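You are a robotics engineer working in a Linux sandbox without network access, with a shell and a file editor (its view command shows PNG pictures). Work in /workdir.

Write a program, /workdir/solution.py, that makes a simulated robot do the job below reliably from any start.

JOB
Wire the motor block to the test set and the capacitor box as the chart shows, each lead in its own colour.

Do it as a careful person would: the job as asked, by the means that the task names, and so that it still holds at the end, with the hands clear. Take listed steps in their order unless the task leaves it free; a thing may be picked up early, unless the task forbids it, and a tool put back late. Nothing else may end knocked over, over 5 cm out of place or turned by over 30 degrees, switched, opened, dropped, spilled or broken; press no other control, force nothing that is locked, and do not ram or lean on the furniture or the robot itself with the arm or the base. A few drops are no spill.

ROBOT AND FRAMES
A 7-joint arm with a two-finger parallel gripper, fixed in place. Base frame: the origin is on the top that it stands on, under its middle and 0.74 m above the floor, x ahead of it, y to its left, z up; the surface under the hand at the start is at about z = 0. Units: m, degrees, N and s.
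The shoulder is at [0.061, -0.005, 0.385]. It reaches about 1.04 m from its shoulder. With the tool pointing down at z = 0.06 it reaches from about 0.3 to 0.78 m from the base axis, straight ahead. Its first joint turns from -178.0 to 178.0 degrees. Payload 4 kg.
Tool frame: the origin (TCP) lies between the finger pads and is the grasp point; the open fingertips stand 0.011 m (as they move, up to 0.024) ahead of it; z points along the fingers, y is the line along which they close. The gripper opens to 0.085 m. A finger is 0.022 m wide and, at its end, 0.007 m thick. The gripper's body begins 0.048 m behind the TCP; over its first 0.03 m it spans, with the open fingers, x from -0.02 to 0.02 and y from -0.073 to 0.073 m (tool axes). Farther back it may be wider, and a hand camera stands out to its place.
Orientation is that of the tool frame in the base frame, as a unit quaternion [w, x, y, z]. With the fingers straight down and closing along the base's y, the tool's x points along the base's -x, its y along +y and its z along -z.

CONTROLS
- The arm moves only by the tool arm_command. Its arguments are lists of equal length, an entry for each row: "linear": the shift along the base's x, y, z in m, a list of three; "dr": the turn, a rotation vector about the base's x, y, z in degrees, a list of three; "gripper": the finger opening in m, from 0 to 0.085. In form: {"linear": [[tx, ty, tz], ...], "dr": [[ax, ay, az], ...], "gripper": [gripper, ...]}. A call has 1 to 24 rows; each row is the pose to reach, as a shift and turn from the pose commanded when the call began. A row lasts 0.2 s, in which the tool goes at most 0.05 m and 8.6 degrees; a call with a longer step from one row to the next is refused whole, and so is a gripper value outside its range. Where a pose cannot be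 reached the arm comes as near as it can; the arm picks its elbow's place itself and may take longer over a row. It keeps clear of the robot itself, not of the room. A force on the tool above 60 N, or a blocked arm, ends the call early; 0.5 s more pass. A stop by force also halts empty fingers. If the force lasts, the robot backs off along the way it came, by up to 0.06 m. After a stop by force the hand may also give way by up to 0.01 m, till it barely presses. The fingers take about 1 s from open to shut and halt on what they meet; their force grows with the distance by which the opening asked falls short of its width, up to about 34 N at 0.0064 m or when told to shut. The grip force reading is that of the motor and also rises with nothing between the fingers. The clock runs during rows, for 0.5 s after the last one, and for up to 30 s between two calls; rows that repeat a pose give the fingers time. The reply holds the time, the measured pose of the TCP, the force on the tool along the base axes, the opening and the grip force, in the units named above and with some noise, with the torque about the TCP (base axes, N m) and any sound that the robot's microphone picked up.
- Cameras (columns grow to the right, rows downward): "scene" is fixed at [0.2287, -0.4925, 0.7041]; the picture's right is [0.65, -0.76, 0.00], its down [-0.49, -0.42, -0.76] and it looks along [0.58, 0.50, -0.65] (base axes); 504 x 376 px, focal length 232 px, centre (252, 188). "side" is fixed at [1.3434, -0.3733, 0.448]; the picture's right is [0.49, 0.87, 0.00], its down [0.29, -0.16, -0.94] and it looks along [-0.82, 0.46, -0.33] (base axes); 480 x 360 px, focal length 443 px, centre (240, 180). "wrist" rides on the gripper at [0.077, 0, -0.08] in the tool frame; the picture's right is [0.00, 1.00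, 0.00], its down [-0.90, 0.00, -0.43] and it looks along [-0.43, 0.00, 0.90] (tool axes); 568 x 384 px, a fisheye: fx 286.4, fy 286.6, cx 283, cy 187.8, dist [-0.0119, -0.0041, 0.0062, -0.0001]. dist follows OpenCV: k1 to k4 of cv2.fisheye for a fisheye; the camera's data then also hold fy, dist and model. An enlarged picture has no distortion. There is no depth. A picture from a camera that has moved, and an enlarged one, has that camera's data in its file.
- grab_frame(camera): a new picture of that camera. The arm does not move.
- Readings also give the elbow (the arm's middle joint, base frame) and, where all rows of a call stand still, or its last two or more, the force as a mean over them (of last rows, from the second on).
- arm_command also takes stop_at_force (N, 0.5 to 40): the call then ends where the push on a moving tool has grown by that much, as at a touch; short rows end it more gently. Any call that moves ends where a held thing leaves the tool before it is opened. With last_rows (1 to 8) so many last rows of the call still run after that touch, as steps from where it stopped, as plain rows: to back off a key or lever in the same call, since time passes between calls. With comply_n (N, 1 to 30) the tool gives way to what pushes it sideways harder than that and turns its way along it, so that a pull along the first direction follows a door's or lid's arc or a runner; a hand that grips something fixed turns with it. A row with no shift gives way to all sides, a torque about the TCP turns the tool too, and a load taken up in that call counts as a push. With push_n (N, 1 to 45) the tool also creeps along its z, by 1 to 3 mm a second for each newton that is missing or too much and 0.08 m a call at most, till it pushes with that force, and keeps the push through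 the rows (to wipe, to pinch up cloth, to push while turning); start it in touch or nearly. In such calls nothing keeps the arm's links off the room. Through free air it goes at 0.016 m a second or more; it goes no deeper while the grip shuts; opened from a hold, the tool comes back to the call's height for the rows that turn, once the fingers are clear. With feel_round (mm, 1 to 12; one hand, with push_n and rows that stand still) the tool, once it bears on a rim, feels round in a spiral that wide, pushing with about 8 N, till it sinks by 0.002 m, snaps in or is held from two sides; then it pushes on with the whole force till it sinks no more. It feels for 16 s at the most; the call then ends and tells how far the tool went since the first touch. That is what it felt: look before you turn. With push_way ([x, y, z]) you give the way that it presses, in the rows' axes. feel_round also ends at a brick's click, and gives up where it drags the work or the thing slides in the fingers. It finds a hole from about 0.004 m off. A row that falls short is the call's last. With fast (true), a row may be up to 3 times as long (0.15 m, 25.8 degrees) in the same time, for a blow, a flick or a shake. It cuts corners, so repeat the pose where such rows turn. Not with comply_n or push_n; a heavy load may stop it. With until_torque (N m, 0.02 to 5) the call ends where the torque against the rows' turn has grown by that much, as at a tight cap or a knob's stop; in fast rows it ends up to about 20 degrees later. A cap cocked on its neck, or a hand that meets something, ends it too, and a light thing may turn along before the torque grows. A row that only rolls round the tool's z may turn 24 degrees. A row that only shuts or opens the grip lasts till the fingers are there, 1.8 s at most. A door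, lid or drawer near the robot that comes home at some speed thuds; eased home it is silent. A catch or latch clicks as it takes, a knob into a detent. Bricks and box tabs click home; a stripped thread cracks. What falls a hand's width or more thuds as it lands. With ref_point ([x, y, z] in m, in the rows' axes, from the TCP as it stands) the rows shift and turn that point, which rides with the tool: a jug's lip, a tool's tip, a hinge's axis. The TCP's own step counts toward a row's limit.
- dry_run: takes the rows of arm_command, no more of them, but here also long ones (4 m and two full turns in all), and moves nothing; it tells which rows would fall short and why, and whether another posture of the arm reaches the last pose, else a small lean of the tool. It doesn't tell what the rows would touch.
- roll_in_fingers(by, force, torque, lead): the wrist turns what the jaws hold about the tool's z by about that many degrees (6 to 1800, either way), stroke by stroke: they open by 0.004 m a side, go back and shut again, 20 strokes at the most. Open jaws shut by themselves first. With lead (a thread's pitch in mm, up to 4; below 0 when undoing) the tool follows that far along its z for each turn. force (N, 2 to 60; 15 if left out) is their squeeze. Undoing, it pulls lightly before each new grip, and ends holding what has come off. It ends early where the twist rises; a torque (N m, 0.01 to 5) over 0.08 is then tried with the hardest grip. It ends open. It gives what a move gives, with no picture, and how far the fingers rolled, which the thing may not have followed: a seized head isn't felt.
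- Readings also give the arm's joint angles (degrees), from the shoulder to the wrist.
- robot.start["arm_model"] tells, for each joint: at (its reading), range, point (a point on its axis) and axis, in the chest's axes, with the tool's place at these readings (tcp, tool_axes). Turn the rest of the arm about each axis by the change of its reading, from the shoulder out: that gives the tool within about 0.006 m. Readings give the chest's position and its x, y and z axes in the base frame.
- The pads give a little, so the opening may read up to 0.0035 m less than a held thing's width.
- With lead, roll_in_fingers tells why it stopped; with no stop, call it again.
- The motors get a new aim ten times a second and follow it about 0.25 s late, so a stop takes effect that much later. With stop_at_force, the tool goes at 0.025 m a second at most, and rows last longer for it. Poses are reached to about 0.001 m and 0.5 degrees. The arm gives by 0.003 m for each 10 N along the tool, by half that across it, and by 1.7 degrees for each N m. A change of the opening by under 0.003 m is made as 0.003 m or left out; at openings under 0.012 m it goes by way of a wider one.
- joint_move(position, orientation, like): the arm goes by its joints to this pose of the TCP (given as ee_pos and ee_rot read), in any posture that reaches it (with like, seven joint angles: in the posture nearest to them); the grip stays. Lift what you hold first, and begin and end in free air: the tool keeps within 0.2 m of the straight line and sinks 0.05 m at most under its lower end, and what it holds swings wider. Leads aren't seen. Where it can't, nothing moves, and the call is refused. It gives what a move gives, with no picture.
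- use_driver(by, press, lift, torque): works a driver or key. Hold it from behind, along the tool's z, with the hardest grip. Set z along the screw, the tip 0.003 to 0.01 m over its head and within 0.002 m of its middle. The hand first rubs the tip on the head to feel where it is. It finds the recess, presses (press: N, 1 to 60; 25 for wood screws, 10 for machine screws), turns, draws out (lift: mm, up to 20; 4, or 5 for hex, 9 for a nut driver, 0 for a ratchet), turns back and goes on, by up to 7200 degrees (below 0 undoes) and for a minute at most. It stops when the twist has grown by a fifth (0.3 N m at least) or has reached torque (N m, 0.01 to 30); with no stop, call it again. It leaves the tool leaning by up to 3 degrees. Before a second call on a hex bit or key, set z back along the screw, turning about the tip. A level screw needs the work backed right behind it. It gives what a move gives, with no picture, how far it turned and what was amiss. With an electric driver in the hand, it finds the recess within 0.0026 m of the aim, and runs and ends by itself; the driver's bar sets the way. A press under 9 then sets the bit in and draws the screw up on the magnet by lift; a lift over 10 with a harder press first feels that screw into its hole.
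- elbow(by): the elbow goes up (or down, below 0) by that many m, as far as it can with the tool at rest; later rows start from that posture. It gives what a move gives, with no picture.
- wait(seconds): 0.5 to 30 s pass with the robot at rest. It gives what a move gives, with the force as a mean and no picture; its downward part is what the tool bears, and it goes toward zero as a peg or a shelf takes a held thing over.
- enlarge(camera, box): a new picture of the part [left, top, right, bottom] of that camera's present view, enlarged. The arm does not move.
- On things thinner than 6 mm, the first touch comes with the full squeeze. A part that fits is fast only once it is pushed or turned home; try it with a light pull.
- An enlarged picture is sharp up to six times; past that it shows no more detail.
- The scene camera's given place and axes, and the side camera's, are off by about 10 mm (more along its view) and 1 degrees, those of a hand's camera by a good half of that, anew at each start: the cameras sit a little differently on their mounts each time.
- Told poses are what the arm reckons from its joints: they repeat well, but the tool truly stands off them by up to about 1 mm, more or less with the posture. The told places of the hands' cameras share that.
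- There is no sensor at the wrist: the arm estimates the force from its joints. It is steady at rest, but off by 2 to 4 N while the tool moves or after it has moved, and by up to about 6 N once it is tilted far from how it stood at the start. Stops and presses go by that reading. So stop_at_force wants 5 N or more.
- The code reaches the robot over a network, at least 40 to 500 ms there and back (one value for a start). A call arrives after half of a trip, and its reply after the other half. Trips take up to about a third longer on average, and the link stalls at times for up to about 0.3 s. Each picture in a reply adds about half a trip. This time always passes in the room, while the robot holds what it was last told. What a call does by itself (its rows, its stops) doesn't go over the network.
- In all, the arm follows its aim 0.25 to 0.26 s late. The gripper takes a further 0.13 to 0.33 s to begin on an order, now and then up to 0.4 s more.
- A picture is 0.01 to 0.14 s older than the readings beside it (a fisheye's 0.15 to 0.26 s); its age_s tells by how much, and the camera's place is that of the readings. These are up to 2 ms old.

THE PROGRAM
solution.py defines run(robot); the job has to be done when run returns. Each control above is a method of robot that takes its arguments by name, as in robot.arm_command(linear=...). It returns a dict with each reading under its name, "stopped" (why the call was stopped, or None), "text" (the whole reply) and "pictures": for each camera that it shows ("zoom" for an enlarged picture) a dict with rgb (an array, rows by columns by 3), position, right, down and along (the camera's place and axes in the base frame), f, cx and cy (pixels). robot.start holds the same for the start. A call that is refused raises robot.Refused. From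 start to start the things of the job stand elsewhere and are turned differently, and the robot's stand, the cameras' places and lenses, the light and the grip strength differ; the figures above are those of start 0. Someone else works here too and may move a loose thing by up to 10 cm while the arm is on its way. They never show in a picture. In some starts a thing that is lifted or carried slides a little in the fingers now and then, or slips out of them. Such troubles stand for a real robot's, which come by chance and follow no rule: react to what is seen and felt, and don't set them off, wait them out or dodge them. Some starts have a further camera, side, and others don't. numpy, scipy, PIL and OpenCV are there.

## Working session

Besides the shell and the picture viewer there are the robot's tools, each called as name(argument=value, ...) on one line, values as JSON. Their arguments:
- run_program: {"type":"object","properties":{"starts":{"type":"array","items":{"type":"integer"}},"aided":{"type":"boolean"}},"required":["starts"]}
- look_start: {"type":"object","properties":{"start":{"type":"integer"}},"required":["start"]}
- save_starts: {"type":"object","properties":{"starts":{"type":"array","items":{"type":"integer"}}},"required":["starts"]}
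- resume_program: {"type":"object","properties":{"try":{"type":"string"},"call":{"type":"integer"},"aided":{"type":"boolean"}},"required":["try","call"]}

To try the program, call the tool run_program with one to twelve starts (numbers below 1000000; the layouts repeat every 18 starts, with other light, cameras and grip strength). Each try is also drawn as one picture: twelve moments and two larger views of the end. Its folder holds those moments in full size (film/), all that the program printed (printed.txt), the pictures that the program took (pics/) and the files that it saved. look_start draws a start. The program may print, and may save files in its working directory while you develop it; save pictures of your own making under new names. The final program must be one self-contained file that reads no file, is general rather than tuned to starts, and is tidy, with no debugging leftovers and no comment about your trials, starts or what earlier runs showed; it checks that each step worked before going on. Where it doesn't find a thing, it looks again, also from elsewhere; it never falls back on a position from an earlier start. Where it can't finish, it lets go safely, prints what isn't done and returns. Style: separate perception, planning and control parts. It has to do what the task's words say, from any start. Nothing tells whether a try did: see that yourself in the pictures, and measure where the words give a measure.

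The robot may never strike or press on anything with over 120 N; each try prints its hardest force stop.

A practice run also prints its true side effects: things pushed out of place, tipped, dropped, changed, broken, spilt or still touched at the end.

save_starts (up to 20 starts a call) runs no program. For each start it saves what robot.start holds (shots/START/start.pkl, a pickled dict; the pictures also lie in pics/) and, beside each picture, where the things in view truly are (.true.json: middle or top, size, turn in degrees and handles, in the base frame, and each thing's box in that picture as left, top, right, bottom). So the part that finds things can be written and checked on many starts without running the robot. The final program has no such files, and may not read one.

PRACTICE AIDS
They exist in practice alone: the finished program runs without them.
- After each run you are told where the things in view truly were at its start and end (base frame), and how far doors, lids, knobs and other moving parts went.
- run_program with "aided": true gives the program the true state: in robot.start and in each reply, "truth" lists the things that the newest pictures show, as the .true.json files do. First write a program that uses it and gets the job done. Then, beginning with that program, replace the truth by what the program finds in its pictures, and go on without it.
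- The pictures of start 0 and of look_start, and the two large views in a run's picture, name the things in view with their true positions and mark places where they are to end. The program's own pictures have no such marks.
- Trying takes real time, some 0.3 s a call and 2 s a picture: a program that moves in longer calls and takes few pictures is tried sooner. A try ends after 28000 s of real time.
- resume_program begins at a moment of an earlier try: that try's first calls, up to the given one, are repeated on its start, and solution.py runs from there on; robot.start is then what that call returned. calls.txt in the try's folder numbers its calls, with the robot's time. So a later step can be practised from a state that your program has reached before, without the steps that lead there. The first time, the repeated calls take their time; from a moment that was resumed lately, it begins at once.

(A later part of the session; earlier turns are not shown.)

run_program(starts=[1008,1009,1010,1011,1012,1013,1014,1015,1016,1017,1018,1019])

```text
start 1008: the program ran to its end; ended at 870 s after 420 calls; force stops 0; side effects: none; picture: runs/018_start1008/film.png
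truly, at the start (base frame, m): red test lead middle [0.538, -0.076, 0.003]; red test plug middle [0.282, -0.081, 0.007], turned -173.0 degrees; red test plug middle [0.794, -0.07, 0.007], turned 167.0 degrees; blue test lead middle [0.395, 0.1, 0.005]; blue test plug middle [0.147, 0.083, 0.007], turned -71.0 degrees; blue test plug middle [0.632, 0.121, 0.008], turned 96.0 degrees; yellow test lead middle [0.458, -0.029, 0.003]; yellow test plug middle [0.205, -0.071, 0.007], turned -113.0 degrees; yellow test plug middle [0.71, 0.013, 0.007], turned 9.0 degrees; brown test lead middle [0.556, 0.013, 0.003]; brown test plug middle [0.301, 0.028, 0.007], turned -164.0 degrees; brown test plug middle [0.812, -0.002, 0.007], turned 126.0 degrees; green test lead middle [0.546, 0.092, 0.003]; green test plug middle [0.302, 0.087, 0.007], turned 96.0 degrees; green test plug middle [0.796, 0.133, 0.007], turned 166.0 degrees
truly, at the end (base frame, m): red test lead middle [0.491, 0.037, 0.026]; red test plug middle [0.317, 0.138, 0.045], turned 90.0 degrees; red test plug middle [0.664, 0.138, 0.045], turned 77.0 degrees; blue test lead middle [0.394, 0.038, 0.018]; blue test plug middle [0.221, 0.138, 0.045], turned 179.0 degrees; blue test plug middle [0.559, 0.138, 0.045], turned -65.0 degrees; yellow test lead middle [0.566, 0.025, 0.018]; yellow test plug middle [0.421, 0.138, 0.045], turned 129.0 degrees; yellow test plug middle [0.716, 0.138, 0.045], turned -134.0 degrees; brown test lead middle [0.35, 0.033, 0.023]; brown test plug middle [0.173, 0.138, 0.045], turned 180.0 degrees; brown test plug middle [0.513, 0.138, 0.045], turned -169.0 degrees; green test lead middle [0.332, 0.031, 0.019]; green test plug middle [0.269, 0.138, 0.045], turned 176.0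 degrees; green test plug middle [0.467, 0.138, 0.045], turned -66.0 degrees
Looking again: the fingers missed the cable.
The hand is caught; working it free.
Looking again: the lead did not come along.
All ten plugs are home.

start 1009: the program ran to its end; ended at 761 s after 343 calls; force stops 0; side effects: none; picture: runs/018_start1009/film.png
truly, at the start (base frame, m): red test lead middle [0.416, 0.163, 0.003]; red test plug middle [0.672, 0.163, 0.007], turned 9.0 degrees; red test plug middle [0.16, 0.163, 0.007], turned -14.0 degrees; blue test lead middle [0.595, 0.075, 0.003]; blue test plug middle [0.848, 0.037, 0.007], turned -4.0 degrees; blue test plug middle [0.342, 0.11, 0.007], turned -7.0 degrees; yellow test lead middle [0.427, 0.038, 0.004]; yellow test plug middle [0.673, -0.029, 0.007], turned 98.0 degrees; yellow test plug middle [0.178, 0.092, 0.007], turned -74.0 degrees; brown test lead middle [0.52, 0.065, 0.005]; brown test plug middle [0.771, 0.075, 0.007], turned -9.0 degrees; brown test plug middle [0.266, 0.034, 0.007], turned -120.0 degrees; green test lead middle [0.45, 0.01, 0.003]; green test plug middle [0.705, 0.007, 0.007], turned 124.0 degrees; green test plug middle [0.195, 0.011, 0.007], turned -38.0 degrees
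truly, at the end (base frame, m): red test lead middle [0.459, 0.064, 0.028]; red test plug middle [0.633, -0.038, 0.045], turned -5.0 degrees; red test plug middle [0.286, -0.038, 0.045], turned -71.0 degrees; blue test lead middle [0.548, 0.066, 0.022]; blue test plug middle [0.729, -0.038, 0.045], turned 1.0 degrees; blue test plug middle [0.391, -0.038, 0.045], turned 47.0 degrees; yellow test lead middle [0.387, 0.067, 0.019]; yellow test plug middle [0.529, -0.038, 0.045], turned -54.0 degrees; yellow test plug middle [0.234, -0.038, 0.045], turned 41.0 degrees; brown test lead middle [0.605, 0.063, 0.023]; brown test plug middle [0.777, -0.038, 0.045], turned -1.0 degrees; brown test plug middle [0.437, -0.038, 0.045], turned 86.0 degrees; green test lead middle [0.577, 0.072, 0.016]; green test plug middle [0.681, -0.038, 0.045], turned -73.0 degrees; green test plug middle [0.483, -0.038, 0.045], turned 12.0 degrees
All ten plugs are home.

start 1010: the program ran to its end; ended at 949 s after 437 calls; force stops 0; side effects: none; picture: runs/018_start1010/film.png
truly, at the start (base frame, m): red test lead middle [0.437, 0.2, 0.003]; red test plug middle [0.693, 0.195, 0.007], turned 7.0 degrees; red test plug middle [0.181, 0.205, 0.007], turned -16.0 degrees; blue test lead middle [0.646, 0.067, 0.003]; blue test plug middle [0.901, 0.042, 0.007], turned -30.0 degrees; blue test plug middle [0.391, 0.092, 0.007], turned -11.0 degrees; yellow test lead middle [0.444, 0.133, 0.003]; yellow test plug middle [0.699, 0.147, 0.007], turned 9.0 degrees; yellow test plug middle [0.188, 0.119, 0.007], turned -13.0 degrees; brown test lead middle [0.557, 0.042, 0.003]; brown test plug middle [0.805, 0.098, 0.007], turned -153.0 degrees; brown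 test plug middle [0.302, 0.022, 0.007], turned -11.0 degrees; green test lead middle [0.426, 0.016, 0.003]; green test plug middle [0.682, 0.026, 0.007], turned 23.0 degrees; green test plug middle [0.176, 0.047, 0.007], turned -56.0 degrees
truly, at the end (base frame, m): red test lead middle [0.458, 0.114, 0.029]; red test plug middle [0.633, 0.012, 0.045], turned 63.0 degrees; red test plug middle [0.286, 0.012, 0.045], turned 148.0 degrees; blue test lead middle [0.56, 0.114, 0.019]; blue test plug middle [0.729, 0.012, 0.045], turned -1.0 degrees; blue test plug middle [0.391, 0.012, 0.045], turned 167.0 degrees; yellow test lead middle [0.39, 0.124, 0.02]; yellow test plug middle [0.529, 0.012, 0.045], turned 4.0 degrees; yellow test plug middle [0.234, 0.012, 0.045], turned 138.0 degrees; brown test lead middle [0.589, 0.112, 0.025]; brown test plug middle [0.777, 0.012, 0.045], turned 0.0 degrees; brown test plug middle [0.437, 0.012, 0.045], turned 0.0 degrees; green test lead middle [0.563, 0.13, 0.015]; green test plug middle [0.681, 0.012, 0.045], turned -22.0 degrees; green test plug middle [0.483, 0.012, 0.045], turned 51.0 degrees
Looking again: the plug has slipped in the fingers.
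Looking again: the lead did not come along.
All ten plugs are home.

start 1011: the program ran to its end; ended at 748 s after 339 calls; force stops 0; side effects: none; picture: runs/018_start1011/film.png
truly, at the start (base frame, m): red test lead middle [0.313, 0.213, 0.003]; red test plug middle [0.569, 0.203, 0.007], turned 6.0 degrees; red test plug middle [0.057, 0.224, 0.007], turned -17.0 degrees; blue test lead middle [0.535, 0.162, 0.003]; blue test plug middle [0.791, 0.153, 0.007], turned 2.0 degrees; blue test plug middle [0.279, 0.171, 0.007], turned -9.0 degrees; yellow test lead middle [0.429, 0.074, 0.005]; yellow test plug middle [0.678, 0.027, 0.007], turned 91.0 degrees; yellow test plug middle [0.188, 0.149, 0.007], turned -75.0 degrees; brown test lead middle [0.61, 0.057, 0.003]; brown test plug middle [0.864, 0.079, 0.007], turned 16.0 degrees; brown test plug middle [0.355, 0.043, 0.007], turned -26.0 degrees; green test lead middle [0.455, 0.102, 0.003]; green test plug middle [0.711, 0.123, 0.007], turned 17.0 degrees; green test plug middle [0.2, 0.079, 0.007], turned -23.0 degrees
truly, at the end (base frame, m): red test lead middle [0.459, 0.113, 0.027]; red test plug middle [0.633, 0.012, 0.045], turned -12.0 degrees; red test plug middle [0.286, 0.012, 0.045], turned -90.0 degrees; blue test lead middle [0.559, 0.115, 0.024]; blue test plug middle [0.729, 0.012, 0.045], turned -1.0 degrees; blue test plug middle [0.391, 0.012, 0.045], turned 155.0 degrees; yellow test lead middle [0.383, 0.124, 0.018]; yellow test plug middle [0.529, 0.012, 0.045], turned -30.0 degrees; yellow test plug middle [0.234, 0.012, 0.045], turned 114.0 degrees; brown test lead middle [0.608, 0.113, 0.02]; brown test plug middle [0.777, 0.012, 0.045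], turned 0.0 degrees; brown test plug middle [0.437, 0.012, 0.045], turned 131.0 degrees; green test lead middle [0.544, 0.118, 0.019]; green test plug middle [0.681, 0.012, 0.045], turned -43.0 degrees; green test plug middle [0.483, 0.012, 0.045], turned -145.0 degrees
All ten plugs are home.

start 1012: the program ran to its end; ended at 775 s after 385 calls; force stops 0; side effects: none; picture: runs/018_start1012/film.png
truly, at the start (base frame, m): red test lead middle [0.502, -0.055, 0.003]; red test plug middle [0.246, -0.071, 0.007], turned -165.0 degrees; red test plug middle [0.757, -0.036, 0.007], turned 170.0 degrees; blue test lead middle [0.393, -0.046, 0.003]; blue test plug middle [0.137, -0.061, 0.007], turned -172.0 degrees; blue test plug middle [0.648, -0.031, 0.007], turned 172.0 degrees; yellow test lead middle [0.598, 0.008, 0.003]; yellow test plug middle [0.342, -0.003, 0.007], turned -172.0 degrees; yellow test plug middle [0.854, 0.019, 0.007], turned 166.0 degrees; brown test lead middle [0.405, 0.094, 0.003]; brown test plug middle [0.149, 0.079, 0.007], turned -168.0 degrees; brown test plug middle [0.66, 0.11, 0.007], turned 170.0 degrees; green test lead middle [0.483, 0.117, 0.003]; green test plug middle [0.227, 0.114, 0.007], turned -139.0 degrees; green test plug middle [0.739, 0.119, 0.007], turned 93.0 degrees
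truly, at the end (base frame, m): red test lead middle [0.491, 0.037, 0.027]; red test plug middle [0.317, 0.138, 0.045], turned 152.0 degrees; red test plug middle [0.664, 0.138, 0.045], turned 97.0 degrees; blue test lead middle [0.391, 0.034, 0.025]; blue test plug middle [0.221, 0.138, 0.045], turned 179.0 degrees; blue test plug middle [0.559, 0.138, 0.045], turned -107.0 degrees; yellow test lead middle [0.568, 0.025, 0.019]; yellow test plug middle [0.421, 0.138, 0.045], turned 102.0 degrees; yellow test plug middle [0.716, 0.138, 0.045], turned 145.0 degrees; brown test lead middle [0.343, 0.038, 0.019]; brown test plug middle [0.173, 0.138, 0.045], turned 180.0 degrees; brown test plug middle [0.513, 0.138, 0.045], turned -106.0 degrees; green test lead middle [0.365, 0.012, 0.018]; green test plug middle [0.269, 0.138, 0.045], turned 176.0 degrees; green test plug middle [0.467, 0.138, 0.045], turned -35.0 degrees
Looking again: the cable does not lie free.
Looking again: the cable does not lie free.
All ten plugs are home.

start 1013: the program ran to its end; ended at 917 s after 368 calls; force stops 0; side effects: none; picture: runs/018_start1013/film.png
truly, at the start (base frame, m): red test lead middle [0.621, -0.035, 0.003]; red test plug middle [0.366, -0.062, 0.007], turned -166.0 degrees; red test plug middle [0.875, -0.009, 0.007], turned -179.0 degrees; blue test lead middle [0.475, -0.019, 0.003]; blue test plug middle [0.219, -0.029, 0.007], turned -174.0 degrees; blue test plug middle [0.73, 0.005, 0.007], turned -175.0 degrees; yellow test lead middle [0.598, 0.095, 0.004]; yellow test plug middle [0.346, 0.12, 0.007], turned 92.0 degrees; yellow test plug middle [0.853, 0.079, 0.007], turned 94.0 degrees; brown test lead middle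 [0.49, 0.081, 0.004]; brown test plug middle [0.238, 0.047, 0.007], turned 115.0 degrees; brown test plug middle [0.739, 0.125, 0.007], turned 19.0 degrees; green test lead middle [0.52, 0.078, 0.003]; green test plug middle [0.269, 0.089, 0.007], turned -108.0 degrees; green test plug middle [0.771, 0.073, 0.007], turned -127.0 degrees
truly, at the end (base frame, m): red test lead middle [0.491, 0.036, 0.029]; red test plug middle [0.317, 0.138, 0.045], turned 157.0 degrees; red test plug middle [0.664, 0.138, 0.045], turned 94.0 degrees; blue test lead middle [0.392, 0.034, 0.026]; blue test plug middle [0.221, 0.138, 0.045], turned 179.0 degrees; blue test plug middle [0.559, 0.138, 0.045], turned -5.0 degrees; yellow test lead middle [0.531, 0.086, 0.038]; yellow test plug middle [0.421, 0.138, 0.045], turned 124.0 degrees; yellow test plug middle [0.716, 0.137, 0.045], turned -176.0 degrees; brown test lead middle [0.342, 0.043, 0.025]; brown test plug middle [0.173, 0.138, 0.045], turned 179.0 degrees; brown test plug middle [0.513, 0.138, 0.045], turned -128.0 degrees; green test lead middle [0.38, 0.013, 0.019]; green test plug middle [0.269, 0.138, 0.045], turned 173.0 degrees; green test plug middle [0.468, 0.138, 0.045], turned 174.0 degrees
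Looking again: the lead did not come along.
All ten plugs are home.

start 1014: the program ran to its end; ended at 1167 s after 496 calls; force stops 0; side effects: none; picture: runs/018_start1014/film.png
truly, at the start (base frame, m): red test lead middle [0.611, -0.041, 0.004]; red test plug middle [0.361, -0.01, 0.007], turned -90.0 degrees; red test plug middle [0.863, -0.065, 0.007], turned 80.0 degrees; blue test lead middle [0.478, -0.048, 0.004]; blue test plug middle [0.225, -0.049, 0.007], turned 96.0 degrees; blue test plug middle [0.728, -0.036, 0.007], turned -81.0 degrees; yellow test lead middle [0.626, 0.129, 0.003]; yellow test plug middle [0.371, 0.145, 0.007], turned -177.0 degrees; yellow test plug middle [0.882, 0.113, 0.007], turned 160.0 degrees; brown test lead middle [0.49, 0.058, 0.004]; brown test plug middle [0.252, 0.133, 0.007], turned -32.0 degrees; brown test plug middle [0.742, 0.036, 0.007], turned 115.0 degrees; green test lead middle [0.412, 0.103, 0.003]; green test plug middle [0.164, 0.092, 0.007], turned 118.0 degrees; green test plug middle [0.664, 0.115, 0.007], turned 116.0 degrees
truly, at the end (base frame, m): red test lead middle [0.486, 0.059, 0.034]; red test plug middle [0.317, 0.138, 0.045], turned 140.0 degrees; red test plug middle [0.664, 0.138, 0.045], turned -159.0 degrees; blue test lead middle [0.379, 0.036, 0.027]; blue test plug middle [0.221, 0.138, 0.045], turned 179.0 degrees; blue test plug middle [0.559, 0.138, 0.045], turned 110.0 degrees; yellow test lead middle [0.565, 0.026, 0.019]; yellow test plug middle [0.421, 0.138, 0.045], turned 0.0 degrees; yellow test plug middle [0.716, 0.138, 0.045], turned -120.0 degrees; brown test lead middle [0.342, 0.037, 0.022]; brown test plug middle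 [0.173, 0.138, 0.045], turned 180.0 degrees; brown test plug middle [0.513, 0.138, 0.045], turned -108.0 degrees; green test lead middle [0.401, 0.028, 0.018]; green test plug middle [0.269, 0.138, 0.045], turned 177.0 degrees; green test plug middle [0.467, 0.138, 0.045], turned -10.0 degrees
Looking again: the cable does not lie free.
Looking again: the cable does not lie free.
Looking again: the cable does not lie free.
Looking again: the cable does not lie free.
Looking again: the fingers missed the cable.
All ten plugs are home.

start 1015: the program ran to its end; ended at 1084 s after 474 calls; force stops 0; side effects: none; picture: runs/018_start1015/film.png
truly, at the start (base frame, m): red test lead middle [0.466, 0.093, 0.004]; red test plug middle [0.718, 0.131, 0.007], turned -126.0 degrees; red test plug middle [0.211, 0.082, 0.007], turned 17.0 degrees; blue test lead middle [0.575, 0.088, 0.003]; blue test plug middle [0.828, 0.116, 0.007], turned -22.0 degrees; blue test plug middle [0.321, 0.076, 0.007], turned -70.0 degrees; yellow test lead middle [0.4, 0.032, 0.003]; yellow test plug middle [0.656, 0.029, 0.007], turned 5.0 degrees; yellow test plug middle [0.144, 0.035, 0.007], turned -17.0 degrees; brown test lead middle [0.541, -0.062, 0.004]; brown test plug middle [0.795, -0.051, 0.007], turned 54.0 degrees; brown test plug middle [0.286, -0.07, 0.007], turned -167.0 degrees; green test lead middle [0.403, -0.055, 0.003]; green test plug middle [0.655, -0.075, 0.007], turned 167.0 degrees; green test plug middle [0.148, -0.048, 0.007], turned -121.0 degrees
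truly, at the end (base frame, m): red test lead middle [0.459, 0.013, 0.029]; red test plug middle [0.633, -0.088, 0.045], turned 86.0 degrees; red test plug middle [0.286, -0.088, 0.045], turned 52.0 degrees; blue test lead middle [0.563, 0.016, 0.022]; blue test plug middle [0.729, -0.088, 0.045], turned -3.0 degrees; blue test plug middle [0.391, -0.088, 0.045], turned 103.0 degrees; yellow test lead middle [0.38, 0.021, 0.018]; yellow test plug middle [0.529, -0.088, 0.045], turned 2.0 degrees; yellow test plug middle [0.234, -0.088, 0.045], turned 3.0 degrees; brown test lead middle [0.612, 0.003, 0.021]; brown test plug middle [0.777, -0.088, 0.045], turned 0.0 degrees; brown test plug middle [0.437, -0.088, 0.045], turned 110.0 degrees; green test lead middle [0.613, 0.027, 0.02]; green test plug middle [0.681, -0.088, 0.045], turned -23.0 degrees; green test plug middle [0.483, -0.088, 0.045], turned 16.0 degrees
Looking again: the cable does not lie free.
All ten plugs are home.

start 1016: the program ran to its end; ended at 732 s after 357 calls; force stops 0; side effects: none; picture: runs/018_start1016/film.png
truly, at the start (base frame, m): red test lead middle [0.554, -0.042, 0.003]; red test plug middle [0.299, -0.053, 0.007], turned -169.0 degrees; red test plug middle [0.81, -0.031, 0.007], turned 168.0 degrees; blue test lead middle [0.414, -0.002, 0.003]; blue test plug middle [0.158, 0.004, 0.007], turned -175.0 degrees; blue test plug middle [0.67, -0.008, 0.007], turned 177.0 degrees; yellow test lead middle [0.62, 0.109, 0.003]; yellow test plug middle [0.367, 0.141, 0.007], turned -12.0 degrees; yellow test plug middle [0.876, 0.096, 0.007], turned -169.0 degrees; brown test lead middle [0.504, 0.03, 0.003]; brown test plug middle [0.249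, 0.025, 0.007], turned -178.0 degrees; brown test plug middle [0.759, 0.05, 0.007], turned 170.0 degrees; green test lead middle [0.507, 0.129, 0.003]; green test plug middle [0.251, 0.126, 0.007], turned 149.0 degrees; green test plug middle [0.763, 0.126, 0.007], turned -145.0 degrees
truly, at the end (base frame, m): red test lead middle [0.491, 0.037, 0.027]; red test plug middle [0.317, 0.138, 0.045], turned 175.0 degrees; red test plug middle [0.664, 0.138, 0.045], turned 95.0 degrees; blue test lead middle [0.391, 0.035, 0.023]; blue test plug middle [0.221, 0.138, 0.045], turned 179.0 degrees; blue test plug middle [0.559, 0.138, 0.045], turned 20.0 degrees; yellow test lead middle [0.539, 0.045, 0.023]; yellow test plug middle [0.421, 0.138, 0.045], turned 103.0 degrees; yellow test plug middle [0.716, 0.138, 0.045], turned -156.0 degrees; brown test lead middle [0.346, 0.035, 0.019]; brown test plug middle [0.173, 0.138, 0.045], turned 180.0 degrees; brown test plug middle [0.513, 0.138, 0.045], turned -33.0 degrees; green test lead middle [0.397, 0.03, 0.019]; green test plug middle [0.269, 0.138, 0.045], turned 176.0 degrees; green test plug middle [0.467, 0.138, 0.045], turned -132.0 degrees
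All ten plugs are home.

start 1017: the program ran to its end; ended at 928 s after 417 calls; force stops 0; side effects: none; picture: runs/018_start1017/film.png
truly, at the start (base frame, m): red test lead middle [0.393, 0.115, 0.003]; red test plug middle [0.649, 0.108, 0.007], turned 7.0 degrees; red test plug middle [0.137, 0.122, 0.007], turned -16.0 degrees; blue test lead middle [0.534, -0.05, 0.004]; blue test plug middle [0.789, -0.037, 0.007], turned 27.0 degrees; blue test plug middle [0.28, -0.067, 0.007], turned 73.0 degrees; yellow test lead middle [0.4, 0.065, 0.003]; yellow test plug middle [0.655, 0.045, 0.007], turned 1.0 degrees; yellow test plug middle [0.144, 0.084, 0.007], turned -21.0 degrees; brown test lead middle [0.549, 0.0, 0.003]; brown test plug middle [0.805, -0.001, 0.007], turned 20.0 degrees; brown test plug middle [0.293, -0.001, 0.007], turned -25.0 degrees; green test lead middle [0.389, -0.073, 0.004]; green test plug middle [0.643, -0.06, 0.007], turned 144.0 degrees; green test plug middle [0.135, -0.09, 0.007], turned -81.0 degrees
truly, at the end (base frame, m): red test lead middle [0.46, 0.013, 0.027]; red test plug middle [0.633, -0.088, 0.045], turned -98.0 degrees; red test plug middle [0.286, -0.088, 0.045], turned 84.0 degrees; blue test lead middle [0.533, -0.007, 0.032]; blue test plug middle [0.729, -0.088, 0.045], turned -3.0 degrees; blue test plug middle [0.391, -0.088, 0.045], turned 47.0 degrees; yellow test lead middle [0.385, 0.024, 0.018]; yellow test plug middle [0.529, -0.088, 0.045], turned 129.0 degrees; yellow test plug middle [0.234, -0.088, 0.045], turned 2.0 degrees; brown test lead middle [0.605, 0.011, 0.019]; brown test plug middle [0.777, -0.088, 0.045], turned -1.0 degrees; brown test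 plug middle [0.437, -0.088, 0.045], turned 41.0 degrees; green test lead middle [0.566, 0.035, 0.032]; green test plug middle [0.681, -0.088, 0.045], turned -38.0 degrees; green test plug middle [0.483, -0.088, 0.045], turned 38.0 degrees
Looking again: the lead did not come along.
All ten plugs are home.

start 1018: the program ran to its end; ended at 592 s after 302 calls; force stops 0; side effects: none; picture: runs/018_start1018/film.png
truly, at the start (base frame, m): red test lead middle [0.43, -0.071, 0.003]; red test plug middle [0.174, -0.066, 0.007], turned -173.0 degrees; red test plug middle [0.686, -0.077, 0.007], turned 164.0 degrees; blue test lead middle [0.418, -0.02, 0.003]; blue test plug middle [0.162, -0.029, 0.007], turned -174.0 degrees; blue test plug middle [0.673, -0.01, 0.007], turned 175.0 degrees; yellow test lead middle [0.591, 0.039, 0.003]; yellow test plug middle [0.344, 0.01, 0.007], turned 105.0 degrees; yellow test plug middle [0.841, 0.059, 0.007], turned 129.0 degrees; brown test lead middle [0.399, 0.043, 0.004]; brown test plug middle [0.147, 0.034, 0.007], turned -93.0 degrees; brown test plug middle [0.649, 0.014, 0.007], turned 0.0 degrees; green test lead middle [0.431, 0.07, 0.003]; green test plug middle [0.175, 0.069, 0.007], turned -155.0 degrees; green test plug middle [0.687, 0.072, 0.007], turned 156.0 degrees
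truly, at the end (base frame, m): red test lead middle [0.492, 0.037, 0.028]; red test plug middle [0.317, 0.138, 0.045], turned -116.0 degrees; red test plug middle [0.664, 0.138, 0.045], turned -43.0 degrees; blue test lead middle [0.391, 0.034, 0.027]; blue test plug middle [0.221, 0.138, 0.045], turned 180.0 degrees; blue test plug middle [0.559, 0.138, 0.045], turned -65.0 degrees; yellow test lead middle [0.568, 0.025, 0.019]; yellow test plug middle [0.421, 0.138, 0.045], turned 53.0 degrees; yellow test plug middle [0.716, 0.138, 0.045], turned -54.0 degrees; brown test lead middle [0.344, 0.038, 0.018]; brown test plug middle [0.173, 0.138, 0.045], turned -180.0 degrees; brown test plug middle [0.513, 0.138, 0.045], turned -62.0 degrees; green test lead middle [0.378, 0.016, 0.018]; green test plug middle [0.269, 0.138, 0.045], turned 175.0 degrees; green test plug middle [0.467, 0.138, 0.045], turned -99.0 degrees
All ten plugs are home.

start 1019: the program ran to its end; ended at 867 s after 389 calls; force stops 0; side effects: none; picture: runs/018_start1019/film.png
truly, at the start (base frame, m): red test lead middle [0.466, 0.124, 0.003]; red test plug middle [0.722, 0.121, 0.007], turned 8.0 degrees; red test plug middle [0.21, 0.127, 0.007], turned -15.0 degrees; blue test lead middle [0.616, 0.074, 0.003]; blue test plug middle [0.872, 0.072, 0.007], turned 4.0 degrees; blue test plug middle [0.36, 0.075, 0.007], turned -8.0 degrees; yellow test lead middle [0.459, 0.056, 0.003]; yellow test plug middle [0.714, 0.037, 0.007], turned 1.0 degrees; yellow test plug middle [0.203, 0.075, 0.007], turned -21.0 degrees; brown test lead middle [0.568, -0.063, 0.003]; brown test plug middle [0.824, -0.065, 0.007], turned 36.0 degrees; brown test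 plug middle [0.312, -0.062, 0.007], turned -43.0 degrees; green test lead middle [0.408, -0.018, 0.003]; green test plug middle [0.657, -0.077, 0.007], turned 167.0 degrees; green test plug middle [0.157, 0.035, 0.007], turned -25.0 degrees
truly, at the end (base frame, m): red test lead middle [0.458, 0.014, 0.027]; red test plug middle [0.633, -0.088, 0.045], turned -68.0 degrees; red test plug middle [0.286, -0.088, 0.045], turned 39.0 degrees; blue test lead middle [0.558, 0.015, 0.024]; blue test plug middle [0.729, -0.088, 0.045], turned -1.0 degrees; blue test plug middle [0.391, -0.088, 0.045], turned 115.0 degrees; yellow test lead middle [0.38, 0.024, 0.018]; yellow test plug middle [0.529, -0.088, 0.045], turned -124.0 degrees; yellow test plug middle [0.234, -0.088, 0.045], turned 2.0 degrees; brown test lead middle [0.605, 0.011, 0.018]; brown test plug middle [0.777, -0.088, 0.045], turned -1.0 degrees; brown test plug middle [0.437, -0.088, 0.045], turned 64.0 degrees; green test lead middle [0.542, 0.023, 0.019]; green test plug middle [0.681, -0.088, 0.045], turned -94.0 degrees; green test plug middle [0.483, -0.088, 0.045], turned 57.0 degrees; wiring chart middle [0.121, -0.3, 0.133], turned -175.0 degrees
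Looking again: the lead did not come along.
All ten plugs are home.
```

```bash
cd /workdir; cmp solution.py dev/solution_final_2.py
```

```text
(no output)
```

run_program(starts=[90012,90013,90014,90015,90016,90017])

```text
start 90012: the program ran to its end; ended at 772 s after 364 calls; force stops 0; side effects: none; picture: runs/019_start90012/film.png
truly, at the start (base frame, m): red test lead middle [0.558, -0.04, 0.003]; red test plug middle [0.302, -0.046, 0.007], turned -170.0 degrees; red test plug middle [0.814, -0.033, 0.007], turned 167.0 degrees; blue test lead middle [0.456, -0.075, 0.003]; blue test plug middle [0.2, -0.07, 0.007], turned -177.0 degrees; blue test plug middle [0.712, -0.079, 0.007], turned 172.0 degrees; yellow test lead middle [0.595, 0.081, 0.003]; yellow test plug middle [0.34, 0.106, 0.007], turned -6.0 degrees; yellow test plug middle [0.85, 0.058, 0.007], turned 163.0 degrees; brown test lead middle [0.514, 0.125, 0.003]; brown test plug middle [0.258, 0.137, 0.007], turned -161.0 degrees; brown test plug middle [0.77, 0.114, 0.007], turned -168.0 degrees; green test lead middle [0.409, 0.09, 0.003]; green test plug middle [0.156, 0.049, 0.007], turned -144.0 degrees; green test plug middle [0.661, 0.134, 0.007], turned 11.0 degrees
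truly, at the end (base frame, m): red test lead middle [0.491, 0.037, 0.026]; red test plug middle [0.317, 0.138, 0.045], turned 130.0 degrees; red test plug middle [0.664, 0.138, 0.045], turned 123.0 degrees; blue test lead middle [0.39, 0.033, 0.027]; blue test plug middle [0.221, 0.138, 0.045], turned 180.0 degrees; blue test plug middle [0.559, 0.138, 0.045], turned 113.0 degrees; yellow test lead middle [0.566, 0.025, 0.019]; yellow test plug middle [0.421, 0.138, 0.045], turned 130.0 degrees; yellow test plug middle [0.716, 0.138, 0.045], turned -149.0 degrees; brown test lead middle [0.344, 0.036, 0.021]; brown test plug middle [0.173, 0.138, 0.045], turned 179.0 degrees; brown test plug middle [0.513, 0.138, 0.045], turned -158.0 degrees; green test lead middle [0.391, 0.019, 0.019]; green test plug middle [0.269, 0.138, 0.045], turned 175.0 degrees; green test plug middle [0.467, 0.138, 0.045], turned -172.0 degrees
All ten plugs are home.

start 90013: the program ran to its end; ended at 901 s after 412 calls; force stops 0; side effects: none; picture: runs/019_start90013/film.png
truly, at the start (base frame, m): red test lead middle [0.382, 0.23, 0.003]; red test plug middle [0.638, 0.233, 0.007], turned 9.0 degrees; red test plug middle [0.126, 0.227, 0.007], turned -14.0 degrees; blue test lead middle [0.581, 0.179, 0.003]; blue test plug middle [0.836, 0.168, 0.007], turned 2.0 degrees; blue test plug middle [0.329, 0.202, 0.007], turned 26.0 degrees; yellow test lead middle [0.397, 0.141, 0.003]; yellow test plug middle [0.651, 0.14, 0.007], turned 20.0 degrees; yellow test plug middle [0.144, 0.169, 0.007], turned -2.0 degrees; brown test lead middle [0.513, 0.016, 0.004]; brown test plug middle [0.768, 0.01, 0.007], turned 72.0 degrees; brown test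 plug middle [0.26, 0.01, 0.007], turned -138.0 degrees; green test lead middle [0.415, 0.033, 0.004]; green test plug middle [0.67, 0.032, 0.007], turned -33.0 degrees; green test plug middle [0.162, 0.015, 0.007], turned -39.0 degrees
truly, at the end (base frame, m): red test lead middle [0.459, 0.113, 0.025]; red test plug middle [0.633, 0.012, 0.045], turned -47.0 degrees; red test plug middle [0.286, 0.012, 0.045], turned -23.0 degrees; blue test lead middle [0.558, 0.114, 0.021]; blue test plug middle [0.729, 0.012, 0.045], turned 2.0 degrees; blue test plug middle [0.391, 0.012, 0.045], turned -158.0 degrees; yellow test lead middle [0.381, 0.125, 0.019]; yellow test plug middle [0.529, 0.012, 0.045], turned -87.0 degrees; yellow test plug middle [0.234, 0.012, 0.045], turned 56.0 degrees; brown test lead middle [0.599, 0.101, 0.021]; brown test plug middle [0.777, 0.012, 0.045], turned 0.0 degrees; brown test plug middle [0.437, 0.012, 0.045], turned 170.0 degrees; green test lead middle [0.538, 0.103, 0.019]; green test plug middle [0.681, 0.012, 0.045], turned -145.0 degrees; green test plug middle [0.483, 0.012, 0.045], turned 2.0 degrees
Looking again: the fingers did not shut on the plug alone.
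All ten plugs are home.

start 90014: the program ran to its end; ended at 1002 s after 449 calls; force stops 0; side effects: none; picture: runs/019_start90014/film.png
truly, at the start (base frame, m): red test lead middle [0.625, -0.036, 0.003]; red test plug middle [0.37, -0.01, 0.007], turned -177.0 degrees; red test plug middle [0.879, -0.062, 0.007], turned 160.0 degrees; blue test lead middle [0.431, 0.048, 0.005]; blue test plug middle [0.18, 0.009, 0.007], turned 62.0 degrees; blue test plug middle [0.68, 0.102, 0.007], turned -111.0 degrees; yellow test lead middle [0.568, 0.127, 0.003]; yellow test plug middle [0.312, 0.122, 0.007], turned -172.0 degrees; yellow test plug middle [0.824, 0.134, 0.007], turned 165.0 degrees; brown test lead middle [0.54, 0.026, 0.003]; brown test plug middle [0.288, 0.053, 0.007], turned -93.0 degrees; brown test plug middle [0.795, 0.018, 0.007], turned 66.0 degrees; green test lead middle [0.457, 0.067, 0.003]; green test plug middle [0.205, 0.07, 0.007], turned -51.0 degrees; green test plug middle [0.709, 0.05, 0.007], turned -178.0 degrees
truly, at the end (base frame, m): red test lead middle [0.491, 0.036, 0.021]; red test plug middle [0.317, 0.138, 0.045], turned 123.0 degrees; red test plug middle [0.664, 0.138, 0.045], turned -102.0 degrees; blue test lead middle [0.377, 0.039, 0.021]; blue test plug middle [0.221, 0.138, 0.045], turned 179.0 degrees; blue test plug middle [0.559, 0.138, 0.045], turned -69.0 degrees; yellow test lead middle [0.569, 0.033, 0.019]; yellow test plug middle [0.421, 0.138, 0.045], turned 49.0 degrees; yellow test plug middle [0.716, 0.138, 0.045], turned -29.0 degrees; brown test lead middle [0.356, 0.052, 0.029]; brown test plug middle [0.173, 0.138, 0.045], turned 0.0 degrees; brown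 test plug middle [0.513, 0.138, 0.045], turned -100.0 degrees; green test lead middle [0.325, 0.029, 0.02]; green test plug middle [0.269, 0.138, 0.045], turned 178.0 degrees; green test plug middle [0.467, 0.138, 0.045], turned -146.0 degrees
Looking again: the lead did not come along.
All ten plugs are home.

start 90015: the program ran to its end; ended at 852 s after 415 calls; force stops 0; side effects: none; picture: runs/019_start90015/film.png
truly, at the start (base frame, m): red test lead middle [0.652, -0.043, 0.003]; red test plug middle [0.397, -0.075, 0.007], turned -164.0 degrees; red test plug middle [0.905, -0.012, 0.007], turned 173.0 degrees; blue test lead middle [0.529, 0.079, 0.004]; blue test plug middle [0.278, 0.122, 0.007], turned -6.0 degrees; blue test plug middle [0.782, 0.054, 0.007], turned 173.0 degrees; yellow test lead middle [0.647, 0.032, 0.003]; yellow test plug middle [0.392, 0.02, 0.007], turned -171.0 degrees; yellow test plug middle [0.902, 0.052, 0.007], turned 173.0 degrees; brown test lead middle [0.456, 0.039, 0.003]; brown test plug middle [0.2, 0.031, 0.007], turned -160.0 degrees; brown test plug middle [0.712, 0.049, 0.007], turned 171.0 degrees; green test lead middle [0.433, 0.094, 0.003]; green test plug middle [0.182, 0.081, 0.007], turned 143.0 degrees; green test plug middle [0.686, 0.101, 0.007], turned 100.0 degrees
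truly, at the end (base frame, m): red test lead middle [0.492, 0.037, 0.025]; red test plug middle [0.317, 0.138, 0.045], turned -1.0 degrees; red test plug middle [0.664, 0.138, 0.045], turned 179.0 degrees; blue test lead middle [0.385, 0.04, 0.02]; blue test plug middle [0.221, 0.138, 0.045], turned 0.0 degrees; blue test plug middle [0.559, 0.138, 0.045], turned -92.0 degrees; yellow test lead middle [0.568, 0.025, 0.02]; yellow test plug middle [0.421, 0.138, 0.045], turned 18.0 degrees; yellow test plug middle [0.716, 0.138, 0.045], turned -144.0 degrees; brown test lead middle [0.343, 0.037, 0.018]; brown test plug middle [0.173, 0.138, 0.045], turned -180.0 degrees; brown test plug middle [0.513, 0.138, 0.045], turned -145.0 degrees; green test lead middle [0.374, 0.015, 0.019]; green test plug middle [0.269, 0.138, 0.045], turned 178.0 degrees; green test plug middle [0.467, 0.138, 0.045], turned -128.0 degrees
All ten plugs are home.

start 90016: the program ran to its end; ended at 663 s after 330 calls; force stops 0; side effects: none; picture: runs/019_start90016/film.png
truly, at the start (base frame, m): red test lead middle [0.41, 0.1, 0.005]; red test plug middle [0.659, 0.047, 0.02], turned -23.0 degrees; red test plug middle [0.156, 0.124, 0.007], turned 4.0 degrees; blue test lead middle [0.597, 0.09, 0.003]; blue test plug middle [0.85, 0.119, 0.007], turned 18.0 degrees; blue test plug middle [0.343, 0.061, 0.007], turned -3.0 degrees; yellow test lead middle [0.392, 0.051, 0.003]; yellow test plug middle [0.648, 0.052, 0.007], turned -18.0 degrees; yellow test plug middle [0.136, 0.053, 0.007], turned -12.0 degrees; brown test lead middle [0.584, -0.018, 0.003]; brown test plug middle [0.838, -0.05, 0.007], turned 24.0 degrees; brown test plug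 middle [0.332, 0.019, 0.007], turned -41.0 degrees; green test lead middle [0.522, -0.007, 0.004]; green test plug middle [0.775, 0.032, 0.007], turned -90.0 degrees; green test plug middle [0.271, -0.053, 0.007], turned 104.0 degrees; wiring chart middle [0.159, -0.295, 0.133], turned -178.0 degrees
truly, at the end (base frame, m): red test lead middle [0.458, 0.012, 0.025]; red test plug middle [0.633, -0.088, 0.045], turned -57.0 degrees; red test plug middle [0.286, -0.088, 0.045], turned -4.0 degrees; blue test lead middle [0.557, 0.017, 0.028]; blue test plug middle [0.729, -0.088, 0.046], turned 18.0 degrees; blue test plug middle [0.391, -0.088, 0.045], turned 13.0 degrees; yellow test lead middle [0.381, 0.025, 0.02]; yellow test plug middle [0.529, -0.088, 0.045], turned -34.0 degrees; yellow test plug middle [0.234, -0.088, 0.045], turned 2.0 degrees; brown test lead middle [0.607, 0.011, 0.018]; brown test plug middle [0.777, -0.088, 0.045], turned 3.0 degrees; brown test plug middle [0.437, -0.088, 0.045], turned 136.0 degrees; green test lead middle [0.575, 0.035, 0.018]; green test plug middle [0.681, -0.088, 0.045], turned -79.0 degrees; green test plug middle [0.483, -0.088, 0.045], turned 47.0 degrees; wiring chart middle [0.159, -0.295, 0.133], turned -178.0 degrees
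All ten plugs are home.

start 90017: the program ran to its end; ended at 670 s after 337 calls; force stops 0; side effects: none; picture: runs/019_start90017/film.png
truly, at the start (base frame, m): red test lead middle [0.429, 0.198, 0.003]; red test plug middle [0.684, 0.224, 0.007], turned 15.0 degrees; red test plug middle [0.175, 0.171, 0.007], turned -8.0 degrees; blue test lead middle [0.588, 0.155, 0.003]; blue test plug middle [0.844, 0.151, 0.007], turned 4.0 degrees; blue test plug middle [0.332, 0.157, 0.007], turned -8.0 degrees; yellow test lead middle [0.425, 0.119, 0.003]; yellow test plug middle [0.681, 0.129, 0.007], turned 14.0 degrees; yellow test plug middle [0.169, 0.105, 0.007], turned -9.0 degrees; brown test lead middle [0.529, 0.077, 0.003]; brown test plug middle [0.782, 0.042, 0.007], turned 4.0 degrees; brown test plug middle [0.28, 0.13, 0.007], turned -45.0 degrees; green test lead middle [0.445, 0.048, 0.003]; green test plug middle [0.7, 0.026, 0.007], turned 19.0 degrees; green test plug middle [0.19, 0.069, 0.007], turned -28.0 degrees
truly, at the end (base frame, m): red test lead middle [0.459, 0.114, 0.028]; red test plug middle [0.633, 0.012, 0.045], turned 4.0 degrees; red test plug middle [0.286, 0.012, 0.045], turned -97.0 degrees; blue test lead middle [0.558, 0.116, 0.026]; blue test plug middle [0.729, 0.012, 0.045], turned 0.0 degrees; blue test plug middle [0.391, 0.012, 0.045], turned 159.0 degrees; yellow test lead middle [0.39, 0.124, 0.02]; yellow test plug middle [0.529, 0.012, 0.045], turned -149.0 degrees; yellow test plug middle [0.234, 0.012, 0.045], turned 95.0 degrees; brown test lead middle [0.609, 0.114, 0.024]; brown test plug middle [0.777, 0.012, 0.045], turned 0.0 degrees; brown test plug middle [0.437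, 0.012, 0.045], turned 63.0 degrees; green test lead middle [0.555, 0.131, 0.019]; green test plug middle [0.681, 0.012, 0.045], turned -74.0 degrees; green test plug middle [0.483, 0.012, 0.045], turned 71.0 degrees
All ten plugs are home.
```

```bash
cd /workdir; cmp solution.py runs/019_start90017/solution.py && cmp solution.py runs/018_start1008/solution.py && echo same; cat runs/01[89]_*/printed.txt | sort | uniq -c | sort -rn; python3 - <<'EOF'
import glob, cv2, numpy as np
ims=[]
for d in sorted(glob.glob('runs/01[89]_*')):
    z=sorted(glob.glob(d+'/pics/*_zoom.png')); i=cv2.resize(cv2.imread(z[-3]),(240,240),interpolation=cv2.INTER_AREA); cv2.putText(i,d.split('start')[1],(70,232),0,0.6,(0,0,255),2); ims.append(i)
cv2.imwrite('tmp/m.png',np.vstack([np.hstack(ims[k:k+6]) for k in (0,6,12)]))
EOF
```

```text
same
     18 All ten plugs are home.
      7 Looking again: the cable does not lie free.
      6 Looking again: the lead did not come along.
      2 Looking again: the fingers missed the cable.
      1 The hand is caught; working it free.
      1 Looking again: the plug has slipped in the fingers.
      1 Looking again: the fingers did not shut on the plug alone.
```

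View /workdir/tmp/m.png

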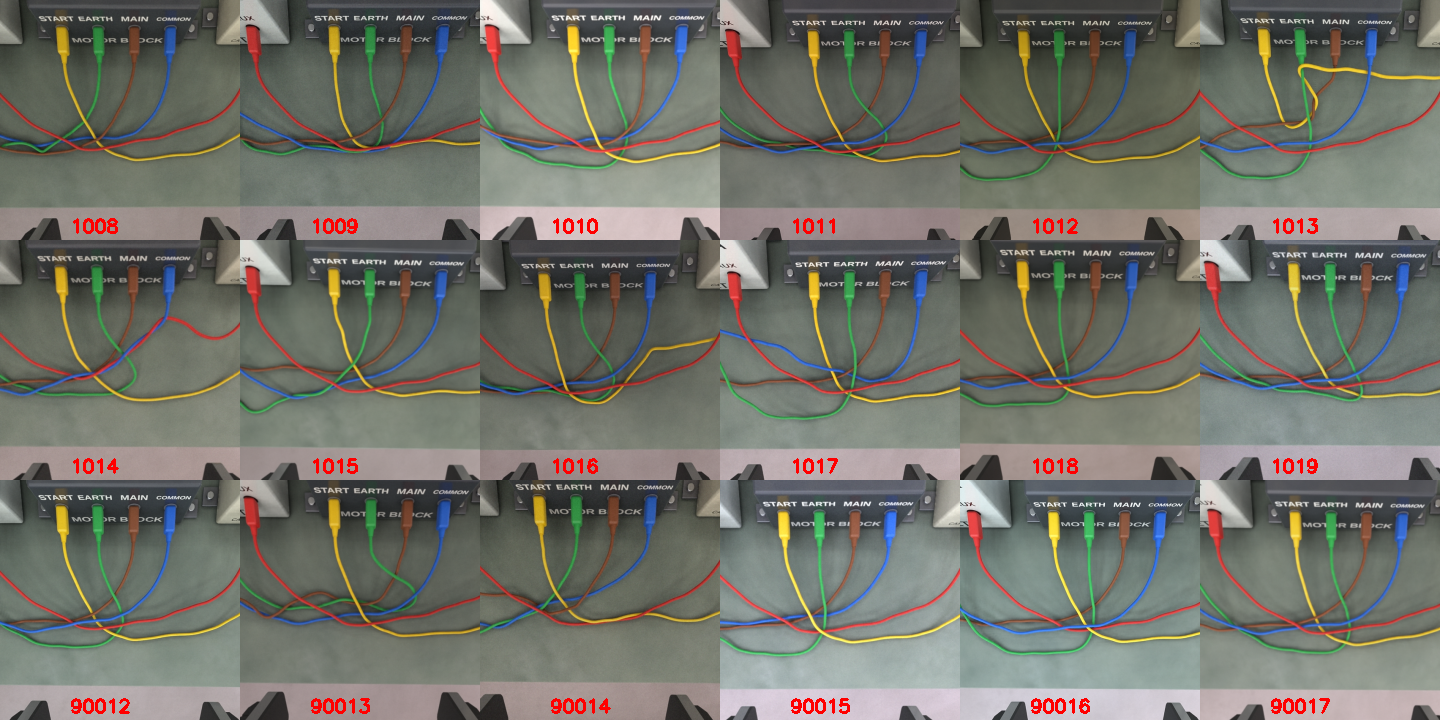

